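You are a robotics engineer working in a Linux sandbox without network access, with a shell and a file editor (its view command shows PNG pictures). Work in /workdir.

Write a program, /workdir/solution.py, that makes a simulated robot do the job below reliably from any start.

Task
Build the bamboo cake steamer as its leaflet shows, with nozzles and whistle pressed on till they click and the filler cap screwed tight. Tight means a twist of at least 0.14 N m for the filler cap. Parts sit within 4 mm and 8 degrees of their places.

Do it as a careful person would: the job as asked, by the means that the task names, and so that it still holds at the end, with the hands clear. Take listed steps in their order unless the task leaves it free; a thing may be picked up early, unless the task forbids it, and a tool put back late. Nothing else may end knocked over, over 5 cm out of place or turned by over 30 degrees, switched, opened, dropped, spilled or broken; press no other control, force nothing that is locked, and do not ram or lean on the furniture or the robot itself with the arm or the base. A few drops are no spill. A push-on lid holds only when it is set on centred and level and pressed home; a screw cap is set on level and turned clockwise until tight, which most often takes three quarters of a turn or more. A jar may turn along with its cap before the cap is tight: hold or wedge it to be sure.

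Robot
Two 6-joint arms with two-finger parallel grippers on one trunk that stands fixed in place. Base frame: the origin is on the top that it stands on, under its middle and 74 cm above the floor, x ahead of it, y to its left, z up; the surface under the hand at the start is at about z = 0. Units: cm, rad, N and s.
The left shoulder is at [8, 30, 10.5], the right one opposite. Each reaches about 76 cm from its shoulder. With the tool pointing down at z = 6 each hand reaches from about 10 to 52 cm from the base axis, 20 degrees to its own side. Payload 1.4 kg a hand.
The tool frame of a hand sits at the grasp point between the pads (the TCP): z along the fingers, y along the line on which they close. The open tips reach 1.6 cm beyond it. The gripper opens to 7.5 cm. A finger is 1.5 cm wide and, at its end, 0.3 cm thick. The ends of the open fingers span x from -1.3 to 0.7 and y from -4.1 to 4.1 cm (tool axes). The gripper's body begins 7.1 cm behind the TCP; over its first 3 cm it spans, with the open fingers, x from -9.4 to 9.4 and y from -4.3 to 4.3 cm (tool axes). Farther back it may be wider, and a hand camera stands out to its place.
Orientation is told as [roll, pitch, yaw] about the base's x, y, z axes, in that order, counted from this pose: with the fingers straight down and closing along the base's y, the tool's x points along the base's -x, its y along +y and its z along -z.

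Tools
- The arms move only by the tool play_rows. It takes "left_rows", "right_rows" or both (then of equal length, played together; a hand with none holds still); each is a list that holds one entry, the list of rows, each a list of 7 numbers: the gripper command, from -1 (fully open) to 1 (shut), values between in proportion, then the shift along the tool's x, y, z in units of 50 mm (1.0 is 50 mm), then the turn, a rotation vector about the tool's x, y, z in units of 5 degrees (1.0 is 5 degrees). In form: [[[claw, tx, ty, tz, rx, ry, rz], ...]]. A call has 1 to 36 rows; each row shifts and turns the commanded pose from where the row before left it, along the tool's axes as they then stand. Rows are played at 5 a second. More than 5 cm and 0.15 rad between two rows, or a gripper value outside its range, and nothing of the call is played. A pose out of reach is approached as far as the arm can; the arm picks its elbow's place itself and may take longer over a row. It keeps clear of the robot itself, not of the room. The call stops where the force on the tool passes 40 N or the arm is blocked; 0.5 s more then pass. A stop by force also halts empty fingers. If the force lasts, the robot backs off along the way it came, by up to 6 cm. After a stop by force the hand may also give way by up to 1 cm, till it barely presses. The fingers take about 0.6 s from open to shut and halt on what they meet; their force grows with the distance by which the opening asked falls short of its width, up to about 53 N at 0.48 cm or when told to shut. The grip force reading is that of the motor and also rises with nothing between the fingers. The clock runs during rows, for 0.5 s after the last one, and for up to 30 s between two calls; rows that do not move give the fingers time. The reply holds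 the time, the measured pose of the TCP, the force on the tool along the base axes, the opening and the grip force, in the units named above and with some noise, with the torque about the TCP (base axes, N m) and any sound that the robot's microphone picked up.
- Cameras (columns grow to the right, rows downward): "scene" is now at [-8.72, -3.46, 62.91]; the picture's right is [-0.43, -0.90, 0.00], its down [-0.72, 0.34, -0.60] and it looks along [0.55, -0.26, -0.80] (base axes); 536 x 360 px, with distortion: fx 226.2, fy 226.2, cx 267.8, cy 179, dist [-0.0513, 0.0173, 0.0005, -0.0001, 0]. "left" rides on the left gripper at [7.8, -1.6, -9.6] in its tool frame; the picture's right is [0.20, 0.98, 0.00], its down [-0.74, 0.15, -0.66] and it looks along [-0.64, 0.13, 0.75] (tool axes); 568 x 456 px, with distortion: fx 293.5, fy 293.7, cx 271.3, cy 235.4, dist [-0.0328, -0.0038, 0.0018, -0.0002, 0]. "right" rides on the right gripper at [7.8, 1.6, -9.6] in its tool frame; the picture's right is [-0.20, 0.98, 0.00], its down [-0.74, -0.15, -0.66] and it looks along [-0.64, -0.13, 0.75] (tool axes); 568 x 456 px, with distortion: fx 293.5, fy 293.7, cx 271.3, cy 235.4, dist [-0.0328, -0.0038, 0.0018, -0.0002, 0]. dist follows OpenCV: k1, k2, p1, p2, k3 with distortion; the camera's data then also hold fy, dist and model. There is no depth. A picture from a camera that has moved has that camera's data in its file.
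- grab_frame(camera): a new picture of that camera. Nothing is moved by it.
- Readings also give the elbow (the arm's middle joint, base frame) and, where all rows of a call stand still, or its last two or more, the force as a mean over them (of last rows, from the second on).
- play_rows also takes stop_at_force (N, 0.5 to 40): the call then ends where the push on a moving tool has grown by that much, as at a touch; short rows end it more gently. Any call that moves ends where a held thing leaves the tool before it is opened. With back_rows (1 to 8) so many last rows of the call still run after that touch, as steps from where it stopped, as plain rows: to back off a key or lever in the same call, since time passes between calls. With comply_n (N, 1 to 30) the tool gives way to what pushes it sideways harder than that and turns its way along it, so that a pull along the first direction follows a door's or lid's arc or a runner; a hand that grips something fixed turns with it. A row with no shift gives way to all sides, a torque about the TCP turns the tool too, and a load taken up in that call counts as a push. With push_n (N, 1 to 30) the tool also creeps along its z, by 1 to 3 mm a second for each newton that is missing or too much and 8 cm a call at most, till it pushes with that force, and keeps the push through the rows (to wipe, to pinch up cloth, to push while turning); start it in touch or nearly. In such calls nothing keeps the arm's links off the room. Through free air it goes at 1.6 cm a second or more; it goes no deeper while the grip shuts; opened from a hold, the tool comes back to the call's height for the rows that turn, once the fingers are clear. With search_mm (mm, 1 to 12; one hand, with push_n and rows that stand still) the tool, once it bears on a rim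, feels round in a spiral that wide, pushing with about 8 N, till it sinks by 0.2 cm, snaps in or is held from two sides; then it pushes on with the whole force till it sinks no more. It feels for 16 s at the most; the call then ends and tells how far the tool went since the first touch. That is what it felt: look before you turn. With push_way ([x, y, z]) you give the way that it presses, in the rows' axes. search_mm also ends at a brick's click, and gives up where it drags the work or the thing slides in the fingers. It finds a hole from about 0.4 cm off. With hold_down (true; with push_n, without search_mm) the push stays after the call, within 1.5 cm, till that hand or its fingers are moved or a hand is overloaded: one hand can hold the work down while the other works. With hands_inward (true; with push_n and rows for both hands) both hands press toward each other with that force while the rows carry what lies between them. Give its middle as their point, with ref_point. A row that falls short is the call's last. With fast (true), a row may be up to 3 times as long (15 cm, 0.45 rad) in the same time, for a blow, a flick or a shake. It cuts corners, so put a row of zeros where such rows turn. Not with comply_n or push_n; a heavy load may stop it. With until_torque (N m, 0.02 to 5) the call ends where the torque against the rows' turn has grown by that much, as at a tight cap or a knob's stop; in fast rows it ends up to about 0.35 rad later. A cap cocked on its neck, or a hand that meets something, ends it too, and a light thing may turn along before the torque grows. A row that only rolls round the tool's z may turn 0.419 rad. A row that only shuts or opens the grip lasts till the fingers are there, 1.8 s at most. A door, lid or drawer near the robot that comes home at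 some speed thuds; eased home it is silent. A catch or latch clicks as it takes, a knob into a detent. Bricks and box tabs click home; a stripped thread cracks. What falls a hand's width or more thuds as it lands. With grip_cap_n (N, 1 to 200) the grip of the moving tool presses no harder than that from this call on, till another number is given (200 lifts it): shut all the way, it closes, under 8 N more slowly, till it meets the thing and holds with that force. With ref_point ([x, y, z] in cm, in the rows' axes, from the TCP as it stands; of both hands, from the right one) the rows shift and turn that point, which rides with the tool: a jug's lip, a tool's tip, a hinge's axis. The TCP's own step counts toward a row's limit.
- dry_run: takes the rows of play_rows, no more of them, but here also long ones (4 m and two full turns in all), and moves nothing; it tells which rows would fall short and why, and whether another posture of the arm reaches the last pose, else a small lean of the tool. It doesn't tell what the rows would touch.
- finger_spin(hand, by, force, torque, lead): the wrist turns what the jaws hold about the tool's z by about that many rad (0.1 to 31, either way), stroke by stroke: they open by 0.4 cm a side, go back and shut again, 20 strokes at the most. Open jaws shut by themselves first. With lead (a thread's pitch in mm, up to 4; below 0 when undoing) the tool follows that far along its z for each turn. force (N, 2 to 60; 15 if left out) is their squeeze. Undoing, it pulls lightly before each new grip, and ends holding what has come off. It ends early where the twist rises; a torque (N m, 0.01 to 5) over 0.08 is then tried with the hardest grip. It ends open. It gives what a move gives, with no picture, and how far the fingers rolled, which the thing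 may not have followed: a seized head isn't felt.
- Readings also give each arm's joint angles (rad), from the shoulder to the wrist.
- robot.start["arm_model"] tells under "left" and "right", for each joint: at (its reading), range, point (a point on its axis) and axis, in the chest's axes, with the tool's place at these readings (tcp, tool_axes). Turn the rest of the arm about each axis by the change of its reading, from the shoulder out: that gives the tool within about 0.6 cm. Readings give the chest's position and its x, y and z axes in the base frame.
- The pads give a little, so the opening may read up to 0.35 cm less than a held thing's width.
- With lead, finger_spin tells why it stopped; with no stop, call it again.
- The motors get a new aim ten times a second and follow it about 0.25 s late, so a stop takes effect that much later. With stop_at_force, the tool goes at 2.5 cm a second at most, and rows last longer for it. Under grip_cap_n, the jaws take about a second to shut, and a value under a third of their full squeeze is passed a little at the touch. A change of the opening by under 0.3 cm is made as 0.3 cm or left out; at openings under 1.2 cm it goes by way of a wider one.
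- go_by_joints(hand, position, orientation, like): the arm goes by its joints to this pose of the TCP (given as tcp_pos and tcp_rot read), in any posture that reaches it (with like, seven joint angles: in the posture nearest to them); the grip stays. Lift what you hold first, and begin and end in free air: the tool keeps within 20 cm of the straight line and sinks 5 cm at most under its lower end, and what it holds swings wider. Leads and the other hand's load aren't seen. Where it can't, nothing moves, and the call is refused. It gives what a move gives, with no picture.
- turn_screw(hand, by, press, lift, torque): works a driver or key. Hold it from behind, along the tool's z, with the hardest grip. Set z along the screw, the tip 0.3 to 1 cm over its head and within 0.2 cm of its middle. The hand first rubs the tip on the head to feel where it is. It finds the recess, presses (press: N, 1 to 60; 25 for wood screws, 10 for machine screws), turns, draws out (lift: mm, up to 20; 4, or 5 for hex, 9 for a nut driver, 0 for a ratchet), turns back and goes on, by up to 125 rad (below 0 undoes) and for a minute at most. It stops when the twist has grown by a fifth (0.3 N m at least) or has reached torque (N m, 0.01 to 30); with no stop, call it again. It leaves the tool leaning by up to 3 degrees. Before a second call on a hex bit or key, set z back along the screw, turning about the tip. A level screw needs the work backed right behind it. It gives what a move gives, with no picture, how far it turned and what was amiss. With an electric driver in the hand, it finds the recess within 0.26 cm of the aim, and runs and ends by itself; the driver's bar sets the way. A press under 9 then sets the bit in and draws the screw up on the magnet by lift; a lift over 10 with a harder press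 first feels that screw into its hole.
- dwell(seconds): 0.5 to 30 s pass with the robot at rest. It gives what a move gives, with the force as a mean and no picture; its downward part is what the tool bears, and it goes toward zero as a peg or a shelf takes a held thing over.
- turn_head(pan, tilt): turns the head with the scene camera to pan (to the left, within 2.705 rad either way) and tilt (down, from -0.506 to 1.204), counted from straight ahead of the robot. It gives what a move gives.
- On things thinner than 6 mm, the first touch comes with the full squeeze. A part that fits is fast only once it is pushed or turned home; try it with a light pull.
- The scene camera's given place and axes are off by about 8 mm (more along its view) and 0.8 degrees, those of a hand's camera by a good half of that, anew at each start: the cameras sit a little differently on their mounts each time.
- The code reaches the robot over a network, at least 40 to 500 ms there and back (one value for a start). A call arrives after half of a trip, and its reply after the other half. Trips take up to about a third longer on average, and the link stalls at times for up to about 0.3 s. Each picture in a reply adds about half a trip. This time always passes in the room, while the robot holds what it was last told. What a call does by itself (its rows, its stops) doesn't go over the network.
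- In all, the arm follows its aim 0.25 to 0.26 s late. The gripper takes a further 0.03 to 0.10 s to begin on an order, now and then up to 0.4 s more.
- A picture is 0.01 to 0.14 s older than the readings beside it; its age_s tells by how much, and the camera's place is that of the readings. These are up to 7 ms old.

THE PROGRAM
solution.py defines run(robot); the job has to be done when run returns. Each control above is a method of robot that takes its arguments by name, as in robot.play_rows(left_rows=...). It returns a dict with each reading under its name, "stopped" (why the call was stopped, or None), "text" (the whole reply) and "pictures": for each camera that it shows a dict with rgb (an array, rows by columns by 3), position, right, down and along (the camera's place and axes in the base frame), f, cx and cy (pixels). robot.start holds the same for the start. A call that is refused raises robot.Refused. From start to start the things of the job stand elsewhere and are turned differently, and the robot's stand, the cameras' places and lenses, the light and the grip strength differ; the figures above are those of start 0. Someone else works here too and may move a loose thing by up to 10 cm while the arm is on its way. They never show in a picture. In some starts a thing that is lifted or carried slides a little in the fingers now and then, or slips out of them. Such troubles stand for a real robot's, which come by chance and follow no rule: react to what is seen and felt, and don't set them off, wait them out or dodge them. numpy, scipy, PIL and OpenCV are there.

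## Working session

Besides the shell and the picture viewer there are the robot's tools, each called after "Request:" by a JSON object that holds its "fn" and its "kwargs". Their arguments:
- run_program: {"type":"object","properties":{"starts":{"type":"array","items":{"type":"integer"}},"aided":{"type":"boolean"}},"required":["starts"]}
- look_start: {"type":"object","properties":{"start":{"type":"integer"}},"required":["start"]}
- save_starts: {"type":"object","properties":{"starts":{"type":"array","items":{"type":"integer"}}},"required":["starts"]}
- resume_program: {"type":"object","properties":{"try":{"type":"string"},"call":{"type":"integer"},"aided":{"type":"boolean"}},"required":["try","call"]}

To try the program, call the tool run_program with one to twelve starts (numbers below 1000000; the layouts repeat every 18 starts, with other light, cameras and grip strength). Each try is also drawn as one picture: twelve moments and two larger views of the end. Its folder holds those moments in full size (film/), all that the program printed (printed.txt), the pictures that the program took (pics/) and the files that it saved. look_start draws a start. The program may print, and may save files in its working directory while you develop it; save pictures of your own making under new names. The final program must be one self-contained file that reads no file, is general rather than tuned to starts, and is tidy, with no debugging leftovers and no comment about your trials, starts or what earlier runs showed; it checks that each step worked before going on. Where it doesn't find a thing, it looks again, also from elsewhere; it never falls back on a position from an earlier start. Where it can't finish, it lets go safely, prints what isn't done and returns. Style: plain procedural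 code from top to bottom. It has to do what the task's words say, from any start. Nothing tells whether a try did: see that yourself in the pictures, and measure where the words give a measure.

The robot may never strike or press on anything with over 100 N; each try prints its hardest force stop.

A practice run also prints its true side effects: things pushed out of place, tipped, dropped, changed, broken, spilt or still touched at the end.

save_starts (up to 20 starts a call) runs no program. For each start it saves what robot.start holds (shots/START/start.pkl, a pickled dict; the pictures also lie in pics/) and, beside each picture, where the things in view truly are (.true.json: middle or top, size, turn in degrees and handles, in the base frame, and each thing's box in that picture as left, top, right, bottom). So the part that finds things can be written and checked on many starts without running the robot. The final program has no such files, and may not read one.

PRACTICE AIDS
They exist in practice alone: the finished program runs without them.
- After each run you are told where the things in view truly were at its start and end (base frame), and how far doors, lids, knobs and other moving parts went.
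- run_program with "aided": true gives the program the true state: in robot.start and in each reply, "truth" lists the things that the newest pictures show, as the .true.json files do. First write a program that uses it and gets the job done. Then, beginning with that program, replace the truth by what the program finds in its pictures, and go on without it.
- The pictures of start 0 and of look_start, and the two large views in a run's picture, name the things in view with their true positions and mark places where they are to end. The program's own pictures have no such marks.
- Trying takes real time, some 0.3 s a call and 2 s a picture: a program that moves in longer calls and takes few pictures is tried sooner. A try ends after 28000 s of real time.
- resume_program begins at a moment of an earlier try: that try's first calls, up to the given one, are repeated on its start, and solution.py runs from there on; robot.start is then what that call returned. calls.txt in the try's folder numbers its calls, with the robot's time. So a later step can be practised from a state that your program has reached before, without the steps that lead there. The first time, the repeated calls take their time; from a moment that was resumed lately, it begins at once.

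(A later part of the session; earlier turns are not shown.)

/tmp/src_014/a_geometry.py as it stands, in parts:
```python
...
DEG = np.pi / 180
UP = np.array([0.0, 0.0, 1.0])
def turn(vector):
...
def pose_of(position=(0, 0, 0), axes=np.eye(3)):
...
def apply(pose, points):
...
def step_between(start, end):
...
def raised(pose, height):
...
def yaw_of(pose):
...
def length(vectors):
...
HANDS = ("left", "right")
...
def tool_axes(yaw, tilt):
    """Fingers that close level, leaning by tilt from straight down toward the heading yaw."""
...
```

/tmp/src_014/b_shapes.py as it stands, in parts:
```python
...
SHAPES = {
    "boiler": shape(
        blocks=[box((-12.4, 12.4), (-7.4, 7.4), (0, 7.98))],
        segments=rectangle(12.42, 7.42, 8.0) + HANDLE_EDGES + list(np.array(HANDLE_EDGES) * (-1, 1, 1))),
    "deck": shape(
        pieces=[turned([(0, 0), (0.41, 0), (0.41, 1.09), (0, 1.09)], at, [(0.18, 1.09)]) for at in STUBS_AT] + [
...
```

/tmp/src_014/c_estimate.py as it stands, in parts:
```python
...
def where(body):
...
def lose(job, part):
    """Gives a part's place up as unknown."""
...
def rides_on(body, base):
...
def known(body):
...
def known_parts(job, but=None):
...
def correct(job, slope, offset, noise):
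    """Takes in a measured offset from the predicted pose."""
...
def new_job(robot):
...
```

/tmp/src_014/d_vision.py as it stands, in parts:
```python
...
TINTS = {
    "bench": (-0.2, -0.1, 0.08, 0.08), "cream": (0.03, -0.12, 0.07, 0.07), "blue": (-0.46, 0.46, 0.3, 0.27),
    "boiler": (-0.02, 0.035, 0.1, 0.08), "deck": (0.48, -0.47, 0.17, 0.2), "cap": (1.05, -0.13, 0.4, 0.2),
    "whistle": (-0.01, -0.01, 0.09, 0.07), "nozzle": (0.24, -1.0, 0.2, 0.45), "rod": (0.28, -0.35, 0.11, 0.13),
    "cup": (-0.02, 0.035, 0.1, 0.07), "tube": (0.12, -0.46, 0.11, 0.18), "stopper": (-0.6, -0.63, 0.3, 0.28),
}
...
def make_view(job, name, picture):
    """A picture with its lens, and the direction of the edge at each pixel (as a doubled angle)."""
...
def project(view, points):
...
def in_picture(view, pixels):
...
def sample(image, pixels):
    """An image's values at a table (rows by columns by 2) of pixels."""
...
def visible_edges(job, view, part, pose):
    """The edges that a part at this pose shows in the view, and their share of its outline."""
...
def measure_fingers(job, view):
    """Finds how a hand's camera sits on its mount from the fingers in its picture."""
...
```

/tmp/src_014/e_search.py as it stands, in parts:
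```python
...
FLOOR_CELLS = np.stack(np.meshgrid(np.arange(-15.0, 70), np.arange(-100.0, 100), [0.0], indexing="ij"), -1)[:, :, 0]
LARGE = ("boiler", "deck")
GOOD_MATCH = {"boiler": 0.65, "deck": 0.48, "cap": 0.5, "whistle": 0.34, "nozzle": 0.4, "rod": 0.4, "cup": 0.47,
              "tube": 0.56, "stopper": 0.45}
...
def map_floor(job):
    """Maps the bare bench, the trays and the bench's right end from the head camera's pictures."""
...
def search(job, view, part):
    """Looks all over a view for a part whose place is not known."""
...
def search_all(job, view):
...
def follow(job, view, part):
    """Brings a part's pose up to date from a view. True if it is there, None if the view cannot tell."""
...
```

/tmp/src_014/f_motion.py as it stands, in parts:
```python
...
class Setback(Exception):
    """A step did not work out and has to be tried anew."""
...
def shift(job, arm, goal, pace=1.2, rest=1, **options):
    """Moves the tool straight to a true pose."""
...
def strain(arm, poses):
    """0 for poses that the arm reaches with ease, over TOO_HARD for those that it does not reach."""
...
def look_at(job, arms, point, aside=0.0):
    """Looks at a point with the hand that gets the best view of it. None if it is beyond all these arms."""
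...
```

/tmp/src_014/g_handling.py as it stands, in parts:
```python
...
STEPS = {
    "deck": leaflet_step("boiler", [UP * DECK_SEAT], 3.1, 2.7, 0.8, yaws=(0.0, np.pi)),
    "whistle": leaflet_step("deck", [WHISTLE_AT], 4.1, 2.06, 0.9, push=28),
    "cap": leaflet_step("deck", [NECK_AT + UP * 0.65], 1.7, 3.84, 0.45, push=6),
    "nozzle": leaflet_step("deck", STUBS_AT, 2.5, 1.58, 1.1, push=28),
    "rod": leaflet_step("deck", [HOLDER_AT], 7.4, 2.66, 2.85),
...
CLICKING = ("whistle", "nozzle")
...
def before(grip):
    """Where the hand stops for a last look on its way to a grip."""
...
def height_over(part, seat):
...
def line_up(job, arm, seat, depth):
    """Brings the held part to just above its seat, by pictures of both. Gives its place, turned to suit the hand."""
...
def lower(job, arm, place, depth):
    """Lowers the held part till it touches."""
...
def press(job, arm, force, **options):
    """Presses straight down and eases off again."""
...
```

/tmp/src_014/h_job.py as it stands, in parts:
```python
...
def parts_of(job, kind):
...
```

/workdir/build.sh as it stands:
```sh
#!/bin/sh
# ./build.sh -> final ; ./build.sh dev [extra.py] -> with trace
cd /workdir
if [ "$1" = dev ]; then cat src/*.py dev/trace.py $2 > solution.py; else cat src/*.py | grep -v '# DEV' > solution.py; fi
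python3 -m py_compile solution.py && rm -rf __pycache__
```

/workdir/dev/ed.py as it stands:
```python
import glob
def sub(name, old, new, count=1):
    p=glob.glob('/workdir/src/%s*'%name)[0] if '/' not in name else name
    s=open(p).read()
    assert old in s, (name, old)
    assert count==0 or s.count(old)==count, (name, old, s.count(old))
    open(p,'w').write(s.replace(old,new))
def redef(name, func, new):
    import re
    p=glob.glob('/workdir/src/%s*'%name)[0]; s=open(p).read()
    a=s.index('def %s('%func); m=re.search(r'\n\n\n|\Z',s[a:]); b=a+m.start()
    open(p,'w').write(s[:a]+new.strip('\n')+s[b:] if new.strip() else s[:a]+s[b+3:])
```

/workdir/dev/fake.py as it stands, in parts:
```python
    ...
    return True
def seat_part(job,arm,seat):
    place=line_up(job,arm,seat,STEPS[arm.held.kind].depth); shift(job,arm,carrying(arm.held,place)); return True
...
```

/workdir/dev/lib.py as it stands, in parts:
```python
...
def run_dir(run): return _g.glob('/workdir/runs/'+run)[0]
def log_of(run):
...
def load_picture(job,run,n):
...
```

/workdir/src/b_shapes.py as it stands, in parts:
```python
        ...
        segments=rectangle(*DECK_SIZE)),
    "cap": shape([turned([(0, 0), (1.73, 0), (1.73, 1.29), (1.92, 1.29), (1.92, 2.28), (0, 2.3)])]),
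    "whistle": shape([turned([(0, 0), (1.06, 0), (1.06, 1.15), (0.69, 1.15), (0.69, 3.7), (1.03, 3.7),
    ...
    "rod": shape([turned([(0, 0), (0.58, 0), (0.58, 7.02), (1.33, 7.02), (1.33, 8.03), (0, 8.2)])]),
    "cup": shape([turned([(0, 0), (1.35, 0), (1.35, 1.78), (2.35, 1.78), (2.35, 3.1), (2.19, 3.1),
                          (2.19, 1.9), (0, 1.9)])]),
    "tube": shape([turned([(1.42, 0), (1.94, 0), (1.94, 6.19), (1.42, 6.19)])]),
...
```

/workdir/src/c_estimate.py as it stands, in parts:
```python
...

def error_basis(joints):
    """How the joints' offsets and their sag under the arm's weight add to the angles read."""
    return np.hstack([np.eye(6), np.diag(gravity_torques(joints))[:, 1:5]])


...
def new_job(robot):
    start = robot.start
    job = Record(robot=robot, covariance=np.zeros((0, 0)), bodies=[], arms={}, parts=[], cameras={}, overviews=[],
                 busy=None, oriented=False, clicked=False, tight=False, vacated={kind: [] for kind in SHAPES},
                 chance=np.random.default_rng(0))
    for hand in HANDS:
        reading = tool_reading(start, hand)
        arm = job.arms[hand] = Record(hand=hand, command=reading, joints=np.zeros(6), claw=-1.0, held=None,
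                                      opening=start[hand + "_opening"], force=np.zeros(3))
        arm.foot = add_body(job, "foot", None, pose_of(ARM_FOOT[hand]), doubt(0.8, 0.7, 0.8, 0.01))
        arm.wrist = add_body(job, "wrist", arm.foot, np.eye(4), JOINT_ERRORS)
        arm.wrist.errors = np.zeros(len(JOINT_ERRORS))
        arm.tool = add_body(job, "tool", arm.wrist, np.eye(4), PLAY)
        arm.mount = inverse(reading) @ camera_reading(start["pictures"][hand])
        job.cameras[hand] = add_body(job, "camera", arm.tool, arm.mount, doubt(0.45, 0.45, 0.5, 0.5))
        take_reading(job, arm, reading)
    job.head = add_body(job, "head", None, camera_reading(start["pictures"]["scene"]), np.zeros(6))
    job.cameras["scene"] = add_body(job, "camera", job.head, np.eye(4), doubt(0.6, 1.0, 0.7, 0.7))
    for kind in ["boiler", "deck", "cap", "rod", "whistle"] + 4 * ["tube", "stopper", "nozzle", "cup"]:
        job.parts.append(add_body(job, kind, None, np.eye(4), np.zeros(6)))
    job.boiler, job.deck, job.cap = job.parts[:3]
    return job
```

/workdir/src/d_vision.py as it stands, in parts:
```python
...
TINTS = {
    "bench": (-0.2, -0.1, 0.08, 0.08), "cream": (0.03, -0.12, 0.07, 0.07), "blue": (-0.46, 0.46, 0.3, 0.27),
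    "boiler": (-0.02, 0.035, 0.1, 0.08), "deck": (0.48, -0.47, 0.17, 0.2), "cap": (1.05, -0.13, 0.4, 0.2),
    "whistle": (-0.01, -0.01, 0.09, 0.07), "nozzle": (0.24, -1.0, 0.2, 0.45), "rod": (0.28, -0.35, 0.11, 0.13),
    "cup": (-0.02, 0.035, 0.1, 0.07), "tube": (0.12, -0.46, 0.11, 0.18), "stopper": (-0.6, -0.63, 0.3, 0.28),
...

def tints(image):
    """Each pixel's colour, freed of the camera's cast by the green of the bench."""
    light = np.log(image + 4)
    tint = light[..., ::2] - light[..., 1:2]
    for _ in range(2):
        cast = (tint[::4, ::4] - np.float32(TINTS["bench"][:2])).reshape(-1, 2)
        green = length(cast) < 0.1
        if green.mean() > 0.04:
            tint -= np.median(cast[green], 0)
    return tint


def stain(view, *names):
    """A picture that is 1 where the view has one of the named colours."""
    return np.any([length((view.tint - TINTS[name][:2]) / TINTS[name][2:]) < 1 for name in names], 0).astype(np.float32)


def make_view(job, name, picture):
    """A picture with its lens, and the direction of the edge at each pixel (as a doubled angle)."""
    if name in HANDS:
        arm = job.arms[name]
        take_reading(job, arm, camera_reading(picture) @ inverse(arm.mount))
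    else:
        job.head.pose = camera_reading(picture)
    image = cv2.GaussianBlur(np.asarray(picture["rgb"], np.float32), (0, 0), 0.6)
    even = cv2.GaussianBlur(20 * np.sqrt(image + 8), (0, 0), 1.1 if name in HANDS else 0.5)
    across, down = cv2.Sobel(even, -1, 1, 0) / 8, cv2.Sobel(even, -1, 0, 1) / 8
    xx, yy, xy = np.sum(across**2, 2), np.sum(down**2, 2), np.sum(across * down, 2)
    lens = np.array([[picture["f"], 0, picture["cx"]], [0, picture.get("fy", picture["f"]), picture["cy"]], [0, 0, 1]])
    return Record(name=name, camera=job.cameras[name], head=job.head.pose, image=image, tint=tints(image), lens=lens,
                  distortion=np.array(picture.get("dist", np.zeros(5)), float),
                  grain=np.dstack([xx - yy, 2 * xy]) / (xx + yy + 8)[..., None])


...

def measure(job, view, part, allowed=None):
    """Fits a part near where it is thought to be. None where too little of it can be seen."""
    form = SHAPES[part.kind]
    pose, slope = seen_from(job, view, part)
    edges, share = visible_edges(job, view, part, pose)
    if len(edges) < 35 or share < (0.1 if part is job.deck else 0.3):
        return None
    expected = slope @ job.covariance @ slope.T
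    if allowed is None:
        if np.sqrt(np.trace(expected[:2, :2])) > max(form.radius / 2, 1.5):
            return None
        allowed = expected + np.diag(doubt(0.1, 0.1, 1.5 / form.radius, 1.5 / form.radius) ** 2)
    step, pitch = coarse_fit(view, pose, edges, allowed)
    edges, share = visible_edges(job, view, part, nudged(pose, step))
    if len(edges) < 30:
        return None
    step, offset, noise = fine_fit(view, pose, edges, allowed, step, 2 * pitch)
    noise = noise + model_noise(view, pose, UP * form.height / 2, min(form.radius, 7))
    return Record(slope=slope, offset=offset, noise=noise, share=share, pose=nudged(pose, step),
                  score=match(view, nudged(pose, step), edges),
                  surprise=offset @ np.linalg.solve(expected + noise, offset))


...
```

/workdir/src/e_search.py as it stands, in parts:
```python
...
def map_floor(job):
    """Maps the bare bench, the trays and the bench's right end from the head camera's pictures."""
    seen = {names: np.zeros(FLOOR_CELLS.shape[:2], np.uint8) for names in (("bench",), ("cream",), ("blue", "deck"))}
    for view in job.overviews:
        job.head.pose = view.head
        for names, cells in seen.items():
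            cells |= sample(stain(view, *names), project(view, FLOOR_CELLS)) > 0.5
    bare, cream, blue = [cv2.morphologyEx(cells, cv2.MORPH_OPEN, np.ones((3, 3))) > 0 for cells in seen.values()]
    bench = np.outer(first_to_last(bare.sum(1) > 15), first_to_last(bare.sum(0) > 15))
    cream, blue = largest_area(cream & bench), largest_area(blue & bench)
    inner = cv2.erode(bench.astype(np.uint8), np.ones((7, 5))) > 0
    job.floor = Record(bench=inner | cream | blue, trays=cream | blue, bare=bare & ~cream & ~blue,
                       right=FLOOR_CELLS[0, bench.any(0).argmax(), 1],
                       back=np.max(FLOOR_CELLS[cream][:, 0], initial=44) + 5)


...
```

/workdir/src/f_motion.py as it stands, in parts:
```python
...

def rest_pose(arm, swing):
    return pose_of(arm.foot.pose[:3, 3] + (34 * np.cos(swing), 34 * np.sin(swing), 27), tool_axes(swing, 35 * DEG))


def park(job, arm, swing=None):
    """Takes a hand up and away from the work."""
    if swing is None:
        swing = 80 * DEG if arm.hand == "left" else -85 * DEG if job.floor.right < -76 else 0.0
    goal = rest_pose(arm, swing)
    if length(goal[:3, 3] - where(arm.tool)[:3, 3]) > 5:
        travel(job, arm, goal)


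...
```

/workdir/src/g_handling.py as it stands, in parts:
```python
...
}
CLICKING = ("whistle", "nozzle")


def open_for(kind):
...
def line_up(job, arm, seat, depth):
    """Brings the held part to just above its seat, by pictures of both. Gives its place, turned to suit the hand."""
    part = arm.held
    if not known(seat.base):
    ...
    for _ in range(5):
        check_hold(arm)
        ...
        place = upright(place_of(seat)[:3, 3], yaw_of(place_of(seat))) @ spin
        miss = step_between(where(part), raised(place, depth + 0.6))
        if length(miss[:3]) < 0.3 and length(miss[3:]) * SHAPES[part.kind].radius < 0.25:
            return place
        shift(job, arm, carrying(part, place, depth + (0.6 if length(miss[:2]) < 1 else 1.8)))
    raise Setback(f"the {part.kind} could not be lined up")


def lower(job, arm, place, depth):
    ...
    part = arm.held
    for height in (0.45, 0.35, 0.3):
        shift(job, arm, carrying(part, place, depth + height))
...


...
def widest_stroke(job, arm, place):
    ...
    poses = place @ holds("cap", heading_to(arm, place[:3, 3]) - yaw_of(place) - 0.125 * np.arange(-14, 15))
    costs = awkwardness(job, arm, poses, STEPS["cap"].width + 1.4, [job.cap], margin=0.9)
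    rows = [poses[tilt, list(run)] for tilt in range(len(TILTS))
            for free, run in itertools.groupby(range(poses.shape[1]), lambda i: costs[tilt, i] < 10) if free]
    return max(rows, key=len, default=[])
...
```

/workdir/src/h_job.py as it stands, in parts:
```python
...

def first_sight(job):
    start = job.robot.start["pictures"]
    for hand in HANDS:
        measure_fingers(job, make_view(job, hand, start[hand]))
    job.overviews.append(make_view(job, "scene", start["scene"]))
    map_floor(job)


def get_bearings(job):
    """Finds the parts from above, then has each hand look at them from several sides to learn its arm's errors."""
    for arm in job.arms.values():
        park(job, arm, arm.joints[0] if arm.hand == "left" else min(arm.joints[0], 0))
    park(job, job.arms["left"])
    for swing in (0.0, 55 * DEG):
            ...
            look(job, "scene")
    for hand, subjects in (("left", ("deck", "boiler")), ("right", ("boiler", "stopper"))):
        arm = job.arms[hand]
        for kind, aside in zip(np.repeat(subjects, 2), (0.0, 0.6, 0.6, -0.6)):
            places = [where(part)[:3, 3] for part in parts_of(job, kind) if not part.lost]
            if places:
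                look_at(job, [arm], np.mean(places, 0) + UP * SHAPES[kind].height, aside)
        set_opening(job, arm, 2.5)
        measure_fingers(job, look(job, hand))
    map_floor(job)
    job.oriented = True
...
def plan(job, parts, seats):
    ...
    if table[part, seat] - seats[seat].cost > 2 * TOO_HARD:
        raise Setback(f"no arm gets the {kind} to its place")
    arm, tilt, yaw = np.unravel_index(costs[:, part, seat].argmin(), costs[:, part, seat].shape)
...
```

View /workdir/v/a.png

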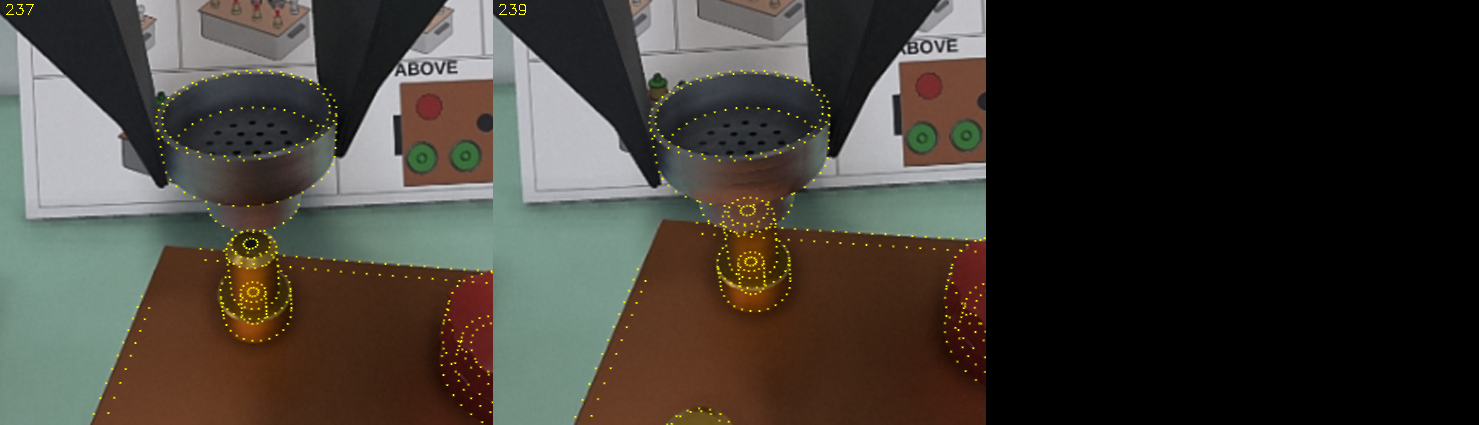

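```bash
cd /workdir && cat > dev/bias.py <<'E'
import re,glob,sys,numpy as np
np.set_printoptions(precision=2,suppress=True,linewidth=200)
R={}
for pat in sys.argv[1:]:
  for f in sorted(glob.glob('/workdir/runs/%s/out.txt'%pat)):
    if re.search('014_start(23|32|34|27)',f): continue
    held=None
    for l in open(f):
        m=re.search(r'TAKE (\w+) (\w+)',l)
        if m: hand,pid=m.groups()
        m=re.search(r'tool \(\S+ \S+ \S+ y(\S+) l',l)
        if m: yaw=np.radians(float(m.group(1))); held='held' in l
        if 'LOOK' in l: seen=set(re.findall(r' (\w+):\d',l)); scene='scene' in l
        if 'truth' in l and not scene and held:
            D={a:(np.array(b.split(),float),int(t)) for a,b,t in re.findall(r'(\w+) d\[(.*?)\] z.*? T(\d+)',l)}
            if 'boi0' not in D: continue
            for a,(d,t) in D.items():
                if a=='boi0' or a not in seen: continue
                d=d-D['boi0'][0]*(1,1,0); d[:2]=np.array([[np.cos(yaw),np.sin(yaw)],[-np.sin(yaw),np.cos(yaw)]])@d[:2]
                if abs(d).max()<1: R.setdefault((a[:3],'held' if a==pid else 'seat'),[]).append([*d,t])
for k,v in sorted(R.items()): print(k,len(v),np.mean(v,0),np.std(v,0))
E
python3 dev/bias.py '01[34]*'; python3 - <<'E'
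import json
T=json.load(open('/workdir/shots/9/pics/000_right.true.json'))['things']
seen=set()
for t in T+json.load(open('/workdir/shots/9/pics/000_scene.true.json'))['things']:
    if t['name'] not in seen: seen.add(t['name']); print({k:v for k,v in t.items() if k in('name','centre','size','foot_top_z','tilt')})
E
```

```text
('cap', 'held') 2 [-0.17 -0.08  0.1   0.5 ] [0.01 0.01 0.02 0.5 ]
('cup', 'held') 66 [-0.12  0.05  0.07  0.89] [0.08 0.07 0.04 0.63]
('cup', 'seat') 212 [-0.01  0.07  0.05  0.82] [0.1  0.08 0.05 0.87]
('dec', 'held') 23 [ 0.12 -0.01  0.14  0.78] [0.09 0.15 0.08 0.72]
('noz', 'held') 14 [ 0.02 -0.01 -0.02  0.43] [0.08 0.11 0.05 0.49]
('noz', 'seat') 88 [ 0.04  0.02 -0.11  1.59] [0.09 0.08 0.1  1.21]
('rod', 'held') 14 [-0.09  0.01  0.11  0.79] [0.12 0.08 0.06 0.67]
('rod', 'seat') 80 [0.02 0.07 0.07 0.  ] [0.1  0.09 0.03 0.  ]
('sto', 'held') 32 [-0.02  0.09  0.06  0.56] [0.12 0.06 0.05 0.7 ]
('sto', 'seat') 38 [0.06 0.08 0.01 0.39] [0.1  0.07 0.04 0.49]
('tub', 'held') 36 [ 0.01  0.07 -0.01  0.69] [0.07 0.07 0.04 0.74]
('tub', 'seat') 105 [-0.01  0.08  0.02  0.22] [0.09 0.06 0.03 0.41]
{'name': 'steamer boiler', 'centre': [22.3, 2.5, 4.0], 'size': [27.8, 15.0, 8.0], 'tilt': 0, 'foot_top_z': [0.0, 8.0]}
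{'name': 'steam deck', 'centre': [24.8, 35.8, 2.6], 'size': [25.4, 15.4, 4.3], 'tilt': 0, 'foot_top_z': [0.4, 4.7]}
{'name': 'sieve cup', 'centre': [12.5, -17.0, 1.6], 'size': [4.8, 4.6, 3.1], 'tilt': 0, 'foot_top_z': [0.0, 3.1]}
{'name': 'bamboo tube', 'centre': [40.6, 45.5, 3.5], 'size': [3.9, 3.7, 6.2], 'tilt': 0, 'foot_top_z': [0.4, 6.6]}
{'name': 'tube stopper', 'centre': [35.3, -19.2, 2.0], 'size': [4.2, 4.1, 3.1], 'tilt': 0, 'foot_top_z': [0.4, 3.5]}
{'name': 'push rod', 'centre': [43.1, -38.0, 4.5], 'size': [2.7, 2.6, 8.2], 'tilt': 0, 'foot_top_z': [0.4, 8.6]}
{'name': 'steam nozzle', 'centre': [24.6, -19.5, 2.0], 'size': [2.4, 2.4, 3.2], 'tilt': 0, 'foot_top_z': [0.4, 3.6]}
```

```bash
cd /workdir && python3 - <<'E'
import json,glob,collections
R=collections.defaultdict(set)
for f in glob.glob('shots/*/pics/*.true.json'):
    s=int(f.split('/')[1])%18
    for t in json.load(open(f))['things']:
        if not any(w in t['name'] for w in ('steam','sieve','bamboo','stopper','push rod','filler')): R[t['name']].add((s,*[round(x) for x in t['centre'][:2]],*[round(x) for x in t['size']]))
for k,v in R.items(): print(k,sorted(v)[:9])
E
python3 dev/mont.py v/a.png 3 0.9 shots/0/pics/*left.png shots/7/pics/*left.png shots/1000/pics/*scene.png
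```

```text
(no output)
```

View /workdir/v/a.png

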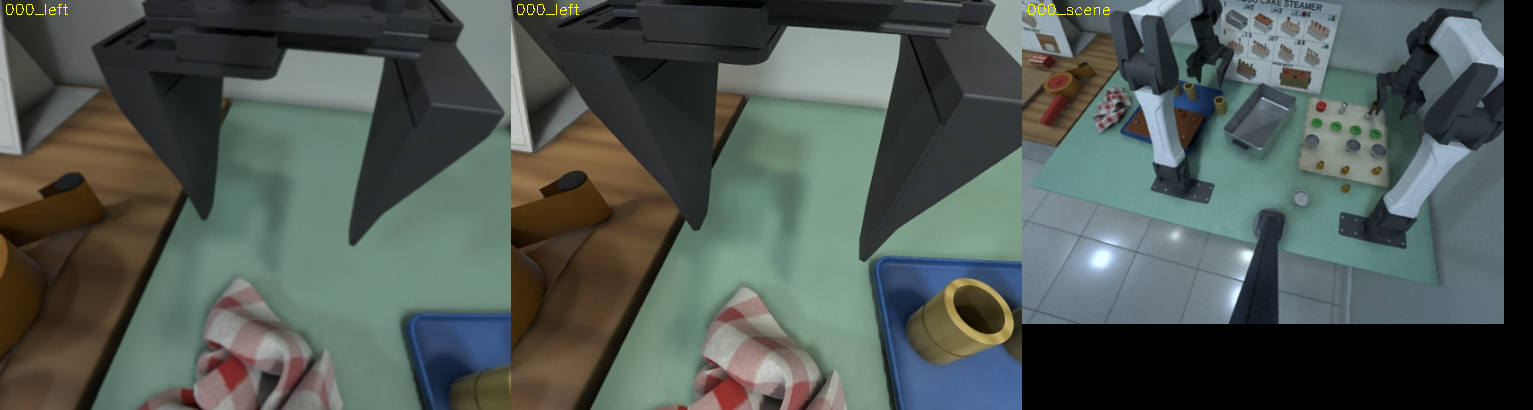

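```bash
cd /workdir && cat > /tmp/e.py <<'E'
exec(open('/workdir/dev/ed.py').read())
# ---- colour cast
sub('d_','''"blue": (-0.46, 0.46, 0.3, 0.27),
''','''"blue": (-0.46, 0.46, 0.3, 0.27),
    "finger": (-0.06, -0.03, 0.06, 0.06),
''')
redef('d_','tints','''
def tints(image):
    light = np.log(image + 4)
    return light[..., ::2] - light[..., 1:2]


def true_tints(image, cast):
    """Each pixel's colour, freed of the camera's cast, and of what is left of it by the green of the bench."""
    tint = tints(image) - np.float32(cast)
    for _ in range(2):
        cast = (tint[::4, ::4] - np.float32(TINTS["bench"][:2])).reshape(-1, 2)
        green = length(cast) < 0.1
        if green.mean() > 0.04:
            tint -= np.median(cast[green], 0)
    return tint


def learn_cast(job, view, points, name):
    """Learns a camera's colour cast from points of which the most have the named colour."""
    found = tints(sample(cv2.GaussianBlur(view.image, (0, 0), 2), project(view, points)[None])[0])
    found = found[in_picture(view, project(view, points))]
    alike = length(found[:, None] - found) < 0.05
    job.casts[view.name] = found[alike[alike.sum(1).argmax()]].mean(0) - TINTS[name][:2]
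''')
sub('d_','''    return Record(name=name, camera=job.cameras[name], head=job.head.pose, image=image, tint=tints(image), lens=lens,
                  distortion=np.array(picture.get("dist", np.zeros(5)), float),
''','''    return Record(name=name, camera=job.cameras[name], head=job.head.pose, image=image, lens=lens,
                  distortion=np.array(picture.get("dist", np.zeros(5)), float), tint=true_tints(image, job.casts[name]),
''')
sub('c_','''                 chance=np.random.default_rng(0))''','''                 casts={name: np.zeros(2) for name in (*HANDS, "scene")}, chance=np.random.default_rng(0))''')
redef('h_','first_sight','''
def first_sight(job):
    """Learns the cameras' mounts and colour casts, and the lie of the bench, from the pictures at the start."""
    start = job.robot.start["pictures"]
    pads = np.array(list(itertools.product((-2, -1, 0), (-3.9, 3.9), (-4, -3, -2, -1))), float)
    for hand, arm in job.arms.items():
        view = make_view(job, hand, start[hand])
        measure_fingers(job, view)
        learn_cast(job, view, apply(where(arm.tool), pads), "finger")
    learn_cast(job, make_view(job, "scene", start["scene"]), FLOOR_CELLS[12:40:2, 65:135:2].reshape(-1, 3), "bench")
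    job.overviews.append(make_view(job, "scene", start["scene"]))
    map_floor(job)
''')
sub('e_','''right=FLOOR_CELLS[0, bench.any(0).argmax(), 1],''','''right=np.min(FLOOR_CELLS[bench][:, 1], initial=-40),''')
# ---- consensus in the first views
sub('c_','''def error_basis(joints):''','''def snapshot(job):
    return job.covariance.copy(), [(body.pose, body.slope, body.errors) for body in job.bodies]


def go_back_to(job, state):
    job.covariance = state[0].copy()
    for body, entry in zip(job.bodies, state[1]):
        body.pose, body.slope, body.errors = entry


def error_basis(joints):''')
sub('d_','''def measure(job, view, part, allowed=None):
    """Fits a part near where it is thought to be. None where too little of it can be seen."""''',
'''def measure(job, view, part, allowed=None, bold=False):
    """Fits a part near where it is thought to be. None where too little of it can be seen or,
    unless bold, where it might be mistaken for its neighbour."""''')
sub('d_','''        if np.sqrt(np.trace(expected[:2, :2])) > max(form.radius / 2, 1.5):''','''        if np.sqrt(np.trace(expected[:2, :2])) > max(form.radius / 2, 1.5) and not bold:''')
redef('e_','look','''
def recognise(job, view, parts):
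    """Takes in a view from an arm whose errors are not known yet. Each part is tried as the first to be fitted;
    the one is kept after which the most of the others are where they should be."""
    start = snapshot(job)
    trials = [(0, start)]
    for first in parts[:8]:
        go_back_to(job, start)
        fit = measure(job, view, first, bold=True)
        if fit and fit.score > GOOD_MATCH[first.kind] and fit.surprise < 18:
            correct(job, fit.slope, fit.offset, fit.noise)
            state = snapshot(job)
            others = sorted(parts, key=lambda part: length((where(part) - where(first))[:3, 3]))[1:7]
            found = [follow(job, view, part) for part in others]
            trials.append((found.count(True) - found.count(False) + (first is job.deck) - fit.surprise / 20, state))
    go_back_to(job, max(trials, key=lambda trial: trial[0])[1])
    job.trials = [round(trial[0], 1) for trial in trials]  # DEV
    return max(trial[0] for trial in trials) > 0


def look(job, name, wanted=None):
    """Takes a picture, follows the parts in it and searches it for the lost ones.
    The wanted part counts as lost unless the picture shows it or something that rides on it."""
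    view = make_view(job, name, job.robot.grab_frame(camera=name)["pictures"][name])
    eye = where(view.camera)[:3, 3]
    for part in job.parts:
        part.seen, part.distance = None, length(where(part)[:3, 3] - eye)
    near = sorted([part for part in known_parts(job) if part.distance < 42 or name == "scene"],
                  key=lambda part: part.distance / SHAPES[part.kind].radius)
    if name in HANDS and job.arms[name].views < 4:
        if not recognise(job, view, [part for part in near if visible_edges(job, view, part, where(part))[1] > 0.4]):
            return view
        job.arms[name].views += 1
    for part in near:
        if known(part):
            part.seen = follow(job, view, part)
            if part.seen is False:
                part.misses += 2 if part.kind in LARGE and name == "scene" else part.distance < 25
            if part.misses > 1 and part.parent is None:
                lose(job, part)
    if wanted and not any(part.seen for part in job.parts if rides_on(part, wanted)):
        lose(job, wanted)
    if name == "scene":
        job.overviews = job.overviews[:3] + [view]
        map_floor(job)
    search_all(job, view)
    return view
''')
sub('c_','''opening=start[hand + "_opening"], force=np.zeros(3))''','''opening=start[hand + "_opening"], force=np.zeros(3), views=0)''')
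E
python3 /tmp/e.py; cat > dev/t12.py <<'E'
# replays the first looks of runs with the present code
from lib import *
for run in sys.argv[2:]:
    L,F=log_of(run); d=run_dir(run); st=pickle.load(open(d+'/start.pkl','rb'))
    for c,p in st['pictures'].items(): p['rgb']=cv2.imread(d+'/pics/000_%s.png'%c)[...,::-1]
    job=new_job(Record(start=st)); first_sight(job); out=[]
    for n in sorted(F)[:int(sys.argv[1])]:
        name,p=load_picture(job,run,n); job.robot.grab_frame=lambda camera:{'pictures':{name:p}}; job.trials=''
        t=time.process_time(); look(job,name)
        out.append('%d%s %s +%d-%d L%d'%(n,name[0],max(job.trials,default=''),sum(p.seen is True for p in job.parts),sum(p.seen is False and not p.lost for p in job.parts),sum(p.lost for p in job.parts)))
    print(run,' | '.join(out),[step_between(a.reading,where(a.tool))[:3].round(1) for a in job.arms.values()])
E
cd dev; python3 t12.py 9 014_start23 014_start27 014_start32 014_start34 014_start19 014_start18 014_start24
```

```text
014_start23 4s  +21-0 L0 | 6l 2.9 +4-0 L0 | 8l 3.9 +4-0 L0 | 10l 2.0 +3-0 L0 | 12l 2.0 +3-0 L0 | 14l  +3-0 L0 | 17r 0.8 +2-0 L0 | 19r 0.6 +2-0 L0 | 22s  +8-13 L0 [array([ 0.5, -0.1, -0.4]), array([-1.3, -0.7,  0. ])]
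014_start27 4s  +19-0 L2 | 6s  +18-0 L2 | 8l 0 +0-0 L2 | 10r 0 +0-0 L2 [array([-0.,  0., -0.]), array([-0.,  0., -0.])]
014_start32 4s  +19-0 L2 | 6s  +17-0 L2 | 9l 1.9 +3-0 L2 | 11l 0.9 +2-0 L2 | 13l 0.7 +2-0 L2 | 16r 0.9 +2-0 L2 | 18r 0.9 +2-0 L2 | 21s  +6-14 L1 | 22s  +6-10 L1 [array([-0.8,  0.6,  1. ]), array([-0. ,  0.5,  1.1])]
014_start34 4s  +18-0 L3 | 6s  +16-0 L3 | 9l 2.0 +3-0 L3 | 11l 2.0 +3-0 L3 | 13l 2.0 +3-0 L3 | 16r 0 +0-0 L3 | 18r 0.9 +2-0 L3 | 20r 5.7 +9-0 L3 | 22r 6.0 +7-0 L3 [array([-0.5, -0. , -0.8]), array([-0.8, -0.7, -0.1])]
014_start19 4s  +21-0 L0 | 6l 2.8 +4-0 L0 | 8l 3.8 +4-0 L0 | 10l 0.9 +3-0 L0 | 12l 1.0 +3-0 L0 | 14l  +3-0 L0 | 17r 0.9 +2-0 L0 | 19r 0.9 +2-0 L0 | 21r 5.9 +9-0 L0 [array([ 0.7, -1.6, -0.8]), array([-0.3, -1.1, -0.5])]
014_start18 5s  +10-0 L11 | 7s  +8-0 L10 | 10l 2.9 +4-0 L10 | 12l 3.8 +4-0 L10 | 14l 0 +0-0 L10 | 16l 0 +0-0 L10 | 18l 0 +0-0 L10 | 22r 1.9 +10-1 L4 | 24r 3.0 +6-1 L3 [array([ 0.1, -0.6,  0.1]), array([-0.7, -0.4, -0.3])]
014_start24 4s  +21-0 L0 | 6l 2.9 +3-0 L0 | 8l 4.0 +4-0 L0 | 10l 0.9 +3-0 L0 | 12l 2.0 +3-0 L0 | 14l  +3-0 L0 | 17r 0 +0-0 L0 | 19r 0 +0-0 L0 | 21r 6.0 +8-0 L0 [array([-0.9,  0.4, -0.8]), array([-0.3,  0.3,  0.1])]
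```

```bash
cd /workdir && cat > /tmp/e.py <<'E'
exec(open('/workdir/dev/ed.py').read())
sub('c_',', force=np.zeros(3), views=0)',', force=np.zeros(3))')
sub('e_','''    if name in HANDS and job.arms[name].views < 4:
        if not recognise(job, view, [part for part in near if visible_edges(job, view, part, where(part))[1] > 0.4]):
            return view
        job.arms[name].views += 1
''','''    if name in HANDS and not job.oriented and not recognise(job, view, near):
        near = []
''')
sub('e_','''    start = snapshot(job)
    trials = [(0, start)]
''','''    parts = [part for part in parts if visible_edges(job, view, part, where(part))[1] > 0.4]
    start = snapshot(job)
    trials = [(0, start)]
''')
sub('h_','''(("left", ("deck", "boiler")), ("right", ("boiler", "stopper"))):''','''(("left", ("deck", "boiler")), ("right", ("stopper", "boiler"))):''')
sub('h_','''            places = [where(part)[:3, 3] for part in parts_of(job, kind) if not part.lost]
            if places:
                look_at(job, [arm], np.mean(places, 0) + UP * SHAPES[kind].height, aside)
''','''            places = [where(part)[:3, 3] for part in parts_of(job, kind) if not part.lost]
            if not places and kind in job.floor.tray_of:
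                places = FLOOR_CELLS[job.floor.tray_of[kind]]
            if len(places):
                look_at(job, [arm], np.mean(places, 0) + UP * SHAPES[kind].height, aside)
''')
sub('e_','''bare=bare & ~cream & ~blue,
''','''bare=bare & ~cream & ~blue,
                       tray_of={"deck": blue, "stopper": cream},
''')
redef('f_','rest_pose','''
def rest_pose(arm, swing):
    reach = 42 if swing > 90 * DEG else 34
    return pose_of(arm.foot.pose[:3, 3] + (reach * np.cos(swing), reach * np.sin(swing), 27), tool_axes(swing, 35 * DEG))
''')
sub('f_','swing = 80 * DEG if','swing = 115 * DEG if')
sub('g_','''[job.cap], margin=0.9)
''','''[job.cap], margin=0.9)
    costs += strain(arm, before(poses)) / 3 + strain(arm, raised(poses, 3)) / 3
''')
# shapes
sub('b_','[(0, 0), (1.73, 0), (1.73, 1.29), (1.92, 1.29), (1.92, 2.28), (0, 2.3)]','[(0, 0), (1.75, 0), (1.75, 1.3), (1.94, 1.3), (1.94, 2.29), (0, 2.31)]')
sub('b_','''(1.35, 0), (1.35, 1.78), (2.35, 1.78), (2.35, 3.1), (2.19, 3.1),
                          (2.19, 1.9)''','''(1.36, 0), (1.36, 1.78), (2.37, 1.78), (2.37, 3.11), (2.21, 3.11),
                          (2.21, 1.9)''')
redef('g_','seat_part','''
def feel_for_seat(job, arm, seat, place):
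    """Lowers the held part at a place, and then a little beside it, till it sinks into its seat."""
    part, step = arm.held, STEPS[arm.held.kind]
    sunk = min(0.68 * step.depth, 0.55)
    for probe in PROBES[:1] if part.kind in CLICKING else PROBES:
        lower(job, arm, pose_of(turn(UP * yaw_of(where(arm.tool))) @ probe) @ place, step.depth)
        if height_over(part, seat) > 0.3 and part.kind not in CLICKING:
            press(job, arm, 3 if part.kind in ("tube", "stopper") else 5)
        if height_over(part, seat) > sunk and part.kind in CLICKING:
            press(job, arm, 10, search_mm=7)
        if height_over(part, seat) < sunk:
            return True
        shift(job, arm, raised(where(arm.tool), 0.7))
    return False


def seat_part(job, arm, seat):
    """Sets the held part on its seat and pushes it home. False if it stays too high or does not click."""
    part, step = arm.held, STEPS[arm.held.kind]
    job.clicked = False
    if not feel_for_seat(job, arm, seat, line_up(job, arm, seat, step.depth)):
        return False
    for force in (step.push, 30) if part.kind in CLICKING else (step.push,):
        if force and not job.clicked:
            press(job, arm, force)
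    return job.clicked or part.kind not in CLICKING
''')
sub('g_','''CLICKING = ("whistle", "nozzle")
''','''CLICKING = ("whistle", "nozzle")
PROBES = 0.2 * np.array([(0, 0, 0), (-1, 0, 0), (1, 0, 0), (0, 1, 0), (0, -1, 0), (-1.8, 0, 0)])
''')
sub('g_','for height in (0.45, 0.35, 0.3):','for height in (0.55, 0.45, 0.4):')
sub('g_','depth + 0.6))','depth + 0.7))')
sub('g_','depth + (0.6 if','depth + (0.7 if')
sub('h_','''        raise Setback(f"no arm gets the {kind} to its place")''','''        if parts[part].parent is None:
            lose(job, parts[part])
        raise Setback(f"no arm gets the {kind} to its place")''')
E
python3 /tmp/e.py; cat dev/fakeall.sh; cat dev/fake.py; (time dev/fakeall.sh) 2>&1 | cut -c1-200 | tail -24
```

```text
#!/bin/sh
for i in ${@:-$(seq 0 17)}; do python3 /workdir/dev/fake.py $i | tail -n 2 | tr '\n' ' '; echo -n "[$i] "; grep -E "plan |TAKE" /tmp/out.txt | sed -E 's/ *plan ([0-9]+) stroke/S\1/; s/ *plan ([0-9]+)\.. None/\1R/; s/ *plan ([0-9]+)\..*/\1/; s/ *TAKE (.)[a-z]+ ([a-z]{2}).*/:\1\2 /' | tr -d '\n'; echo; done
# kinematic stand-in to shake out coding errors: no pictures, truth-initialised
import sys,pickle,json,os,time
os.chdir('/tmp'); exec(compile(open('/workdir/solution.py').read(),'/workdir/solution.py','exec'))
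i=int(sys.argv[1]); st=pickle.load(open(f'/workdir/shots/{i}/start.pkl','rb'))
class Fake:
    start=st
    class Refused(Exception): pass
    P={h:tool_reading(st,h) for h in HANDS}; O={h:7.5 for h in HANDS}
    def play_rows(s,**k):
        for h in HANDS:
            for r in k.get(h+'_rows',[[]])[0]:
                r=np.array(r); assert length(r[1:4])<=1 and length(r[4:])*5*DEG<=.15,r
                s.P[h]=s.P[h]@pose_of(r[1:4]*5,turn(r[4:]*5*DEG)); s.O[h]=3.75*(1-r[0]) or s.w
        d=dict(stopped=None,text='')
        for h in HANDS: d.update({h+'_tcp_pos':s.P[h][:3,3].round(2).tolist(),h+'_tcp_rot':Rotation.from_matrix(s.P[h][:3,:3]@FINGERS_DOWN).as_euler('xyz'),h+'_opening':s.O[h],h+'_force':[0,0,0],h+'_moment':[0,0,0]})
        return d
rb=Fake()
def look(job,name,*a,**k):
    if job.boiler.lost:
        T=json.load(open(f'/workdir/shots/{i}/pics/000_scene.true.json'))['things']
        L=[(_KIND[t['name']],upright([*t['centre'][:2],t['foot_top_z'][0]],t['yaw']*DEG)) for t in T if t['name'] in _KIND]
        r=[p for k,p in L if k=='rod'][0]; L+=[('cap',pose_of((0,18,0))@r),('whistle',pose_of((0,10,0))@r)]
        j=new_job(Record(start=st)); _S.job=job; v=make_view(j,'scene',st['pictures']['scene']); j.overviews.append(v); map_floor(j)
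        N=[where(p) for p in parts_of(j,'nozzle') if search(j,v,p)]
        t=[p for k,p in L if k=='nozzle'][0]; N=[p for p in N if length((p-t)[:3,3])>3]
        for x,y in itertools.product((-42,-33,-26),(20,14,8,2,-4)):
            q=pose_of((x,y,0))@r
            if len(N)<3 and min(length((q-p)[:2,3]) for p in N+[p for k,p in L])>5.5 and gap_to(*ROBOT_FEET[2],q[:3,3])>6: N.append(q)
        L+=[('nozzle',p) for p in N]
        for k,p in L: put(job,[q for q in job.parts if q.kind==k and q.lost][0],None,p,doubt(.1,.1,1,1))
    for p in job.parts: p.seen=True
    return True
def seat_part(job,arm,seat):
    place=line_up(job,arm,seat,STEPS[arm.held.kind].depth); shift(job,arm,carrying(arm.held,place)); return True
_g=glide
def glide(job,arm,poses,**k):
    r=_g(job,arm,poses,**k)
    if 'push_n' in k: r['stopped']='x'; r[arm.hand+'_moment']=[0,0,1]; k.get('until_torque') and say('plan %d stroke'%len(poses))
    return r
def measure_fingers(*a): pass
_t=take
def take(job,arm,part,*a): rb.w=STEPS[part.kind].width; return _t(job,arm,part,*a)
run(rb)
The steamer is built. [0] 4:rde 0:rwh 3:rca S264:rno 4:rno 4:rno 4:rno 3:rro 0:rcu 0:rcu 0:rcu 0:rcu 0:rtu 0:rtu 0:rtu 0:rtu 0:rst 0:rst 0:rst 0:rst 
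The steamer is built. [1] 11:lde 2:rwh 5:lca S264:lno 4:lno 4:lno 5:rno 8R:rro 1:lro 0:lcu 0:lcu 0:lcu 1:rcu 1:ltu 0:ltu 0:ltu 9R:ltu 0:ltu 0:lst 1:lst 3:rst 4:lst 
The steamer is built. [2] 7:lde 1:rwh 8:lca S264:lno 4:lno 5:rno 4:rno 1:rro 0:rcu 0:rcu 1:lcu 0:lcu 0:ltu 0:ltu 0:ltu 1:ltu 0:lst 1:rst 2:rst 3:lst 
The steamer is built. [3] 8:lde 1:rwh 7:lca S264:lno 4:lno 5:rno 6:lno 3:rro 0:rcu 0:rcu 1:rcu 1:lcu 0:ltu 0:ltu 0:ltu 1:ltu 0:lst 1:rst 2:rst 3:lst 
The steamer is built. [4] 8:lde 2:rwh 3:rca S264:lno 4:lno 5:rno 4:rno 3:rro 0:rcu 0:rcu 0:rcu 1:lcu 0:ltu 0:ltu 0:ltu 1:ltu 0:lst 1:rst 0:rst 1:rst 
The steamer is built. [5] 8:lde 1:rwh 5:lca S264:lno 4:lno 5:lno 5:rno 3:rro 0:rcu 1:rcu 1:lcu 0:lcu 0:ltu 0:ltu 0:ltu 0:ltu 0:lst 1:lst 2:rst 4:lst 
The steamer is built. [6] 10:lde 3:rwh 4:rca S264:lno 5:rno 4:rno 4:rno 3:rro 0:rcu 0:rcu 0:rcu 1:lcu 0:ltu 0:ltu 0:ltu 0:ltu 0:lst 2:rst 1:rst 1:rst 
The steamer is built. [7] 15:rde 0:rwh 3:rca S264:rno 4:rno 4:rno 4:rno 3:rro 0:rcu 0:rcu 0:rcu 0:rcu 0:rtu 0:rtu 1:rtu 3:rtu 0:rst 0:rst 0:rst 1:rst 
The steamer is built. [8] 10:rde 0:rwh 3:rca S264:rno 4:rno 4:rno 4:rno 0:rro 0:rcu 0:rcu 0:rcu 0:rcu 0:rtu 2:rtu 4:ltu 3:ltu 1:rst 0:rst 0:rst 0:rst 
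The steamer is built. [9] 2:lde 1:rwh 3:rca S224:rno 4:rno 6:lno 16:rno 0:rro 0:rcu 0:rcu 0:rcu 1:lcu 0:ltu 0:ltu 0:ltu 0:ltu 1:rst 0:rst 0:rst 2:rst 
The steamer is built. [10] 14:lde 1:rwh 3:rca S165:lno 4:lno 4:lno 6:rno 0:rro 1:lcu 0:lcu 2:lcu 3:rcu 1:ltu 0:ltu 0:ltu 0:ltu 0:lst 2:lst 9R:rst 1:lst 9R:rst 1:lst 
The steamer is built. [11] 14:lde 1:rwh 5:rca S204:lno 4:lno 4:lno 8:rno 1:rro 1:lcu 0:lcu 0:lcu 3:rcu 1:ltu 0:ltu 0:ltu 0:ltu 0:lst 2:lst 9R:rst 1:lst 9R:rst 1:lst 
The steamer is built. [12] 9:lde 1:rwh 4:rca S264:lno 4:lno 4:lno 5:rno 0:rro 0:rcu 1:rcu 1:lcu 3:rcu 1:rtu 1:ltu 0:ltu 0:ltu 0:lst 2:rst 2:rst 3:lst 
The steamer is built. [13] 9:lde 1:rwh 3:rca S264:lno 4:lno 4:lno 5:rno 0:rro 0:rcu 1:lcu 0:lcu 0:lcu 0:ltu 0:ltu 0:ltu 0:ltu 0:lst 2:lst 3:rst 3:rst 
The steamer is built. [14] 21:lde 2:lwh 3:lca S264:lno 4:lno 4:lno 5:rno 8R:rro 2:lro 0:lcu 0:lcu 0:lcu 1:rcu 1:ltu 0:ltu 0:ltu 0:ltu 0:lst 0:lst 2:rst 3:lst 
The steamer is built. [15] 6:lde 1:rwh 4:rca S264:lno 4:lno 5:lno 6:rno 0:rro 0:rcu 0:rcu 1:lcu 2:rcu 1:ltu 0:ltu 0:ltu 0:ltu 0:lst 1:rst 2:rst 3:lst 
The steamer is built. [16] 6:lde 1:rwh 4:lca S264:lno 4:lno 4:lno 6:rno 3:rro 0:rcu 1:lcu 0:lcu 3:rcu 1:ltu 0:ltu 0:ltu 0:ltu 0:lst 0:lst 2:rst 3:lst 
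The steamer is built. [17] 20:lde 2:rwh 6:lca S204:lno 6:lno 6:lno 9:rno 3:rro 1:lcu 0:lcu 0:lcu 9R:rcu 1:lcu 0:ltu 0:ltu 0:ltu 1:ltu 0:lst 2:lst 9R:rst 1:lst 9R:rst 1:lst 

real	5m53.120s
user	5m49.630s
sys	0m3.150s
```

```bash
cd /workdir && ./build.sh dev && dev/fakeall.sh 2 11 | cut -c1-200
```

```text
The steamer is built. [2] 7:lde 1:rwh 9:lca S244:lno 4:lno 5:rno 4:rno 1:rro 0:rcu 0:rcu 1:lcu 0:lcu 0:ltu 0:ltu 0:ltu 1:ltu 0:lst 1:rst 2:rst 3:lst 
The steamer is built. [11] 14:lde 1:rwh 5:rca S184:lno 4:lno 4:lno 8:rno 1:rro 1:lcu 0:lcu 0:lcu 3:rcu 1:ltu 0:ltu 0:ltu 0:ltu 0:lst 2:lst 9R:rst 1:lst 9R:rst 1:lst 
```

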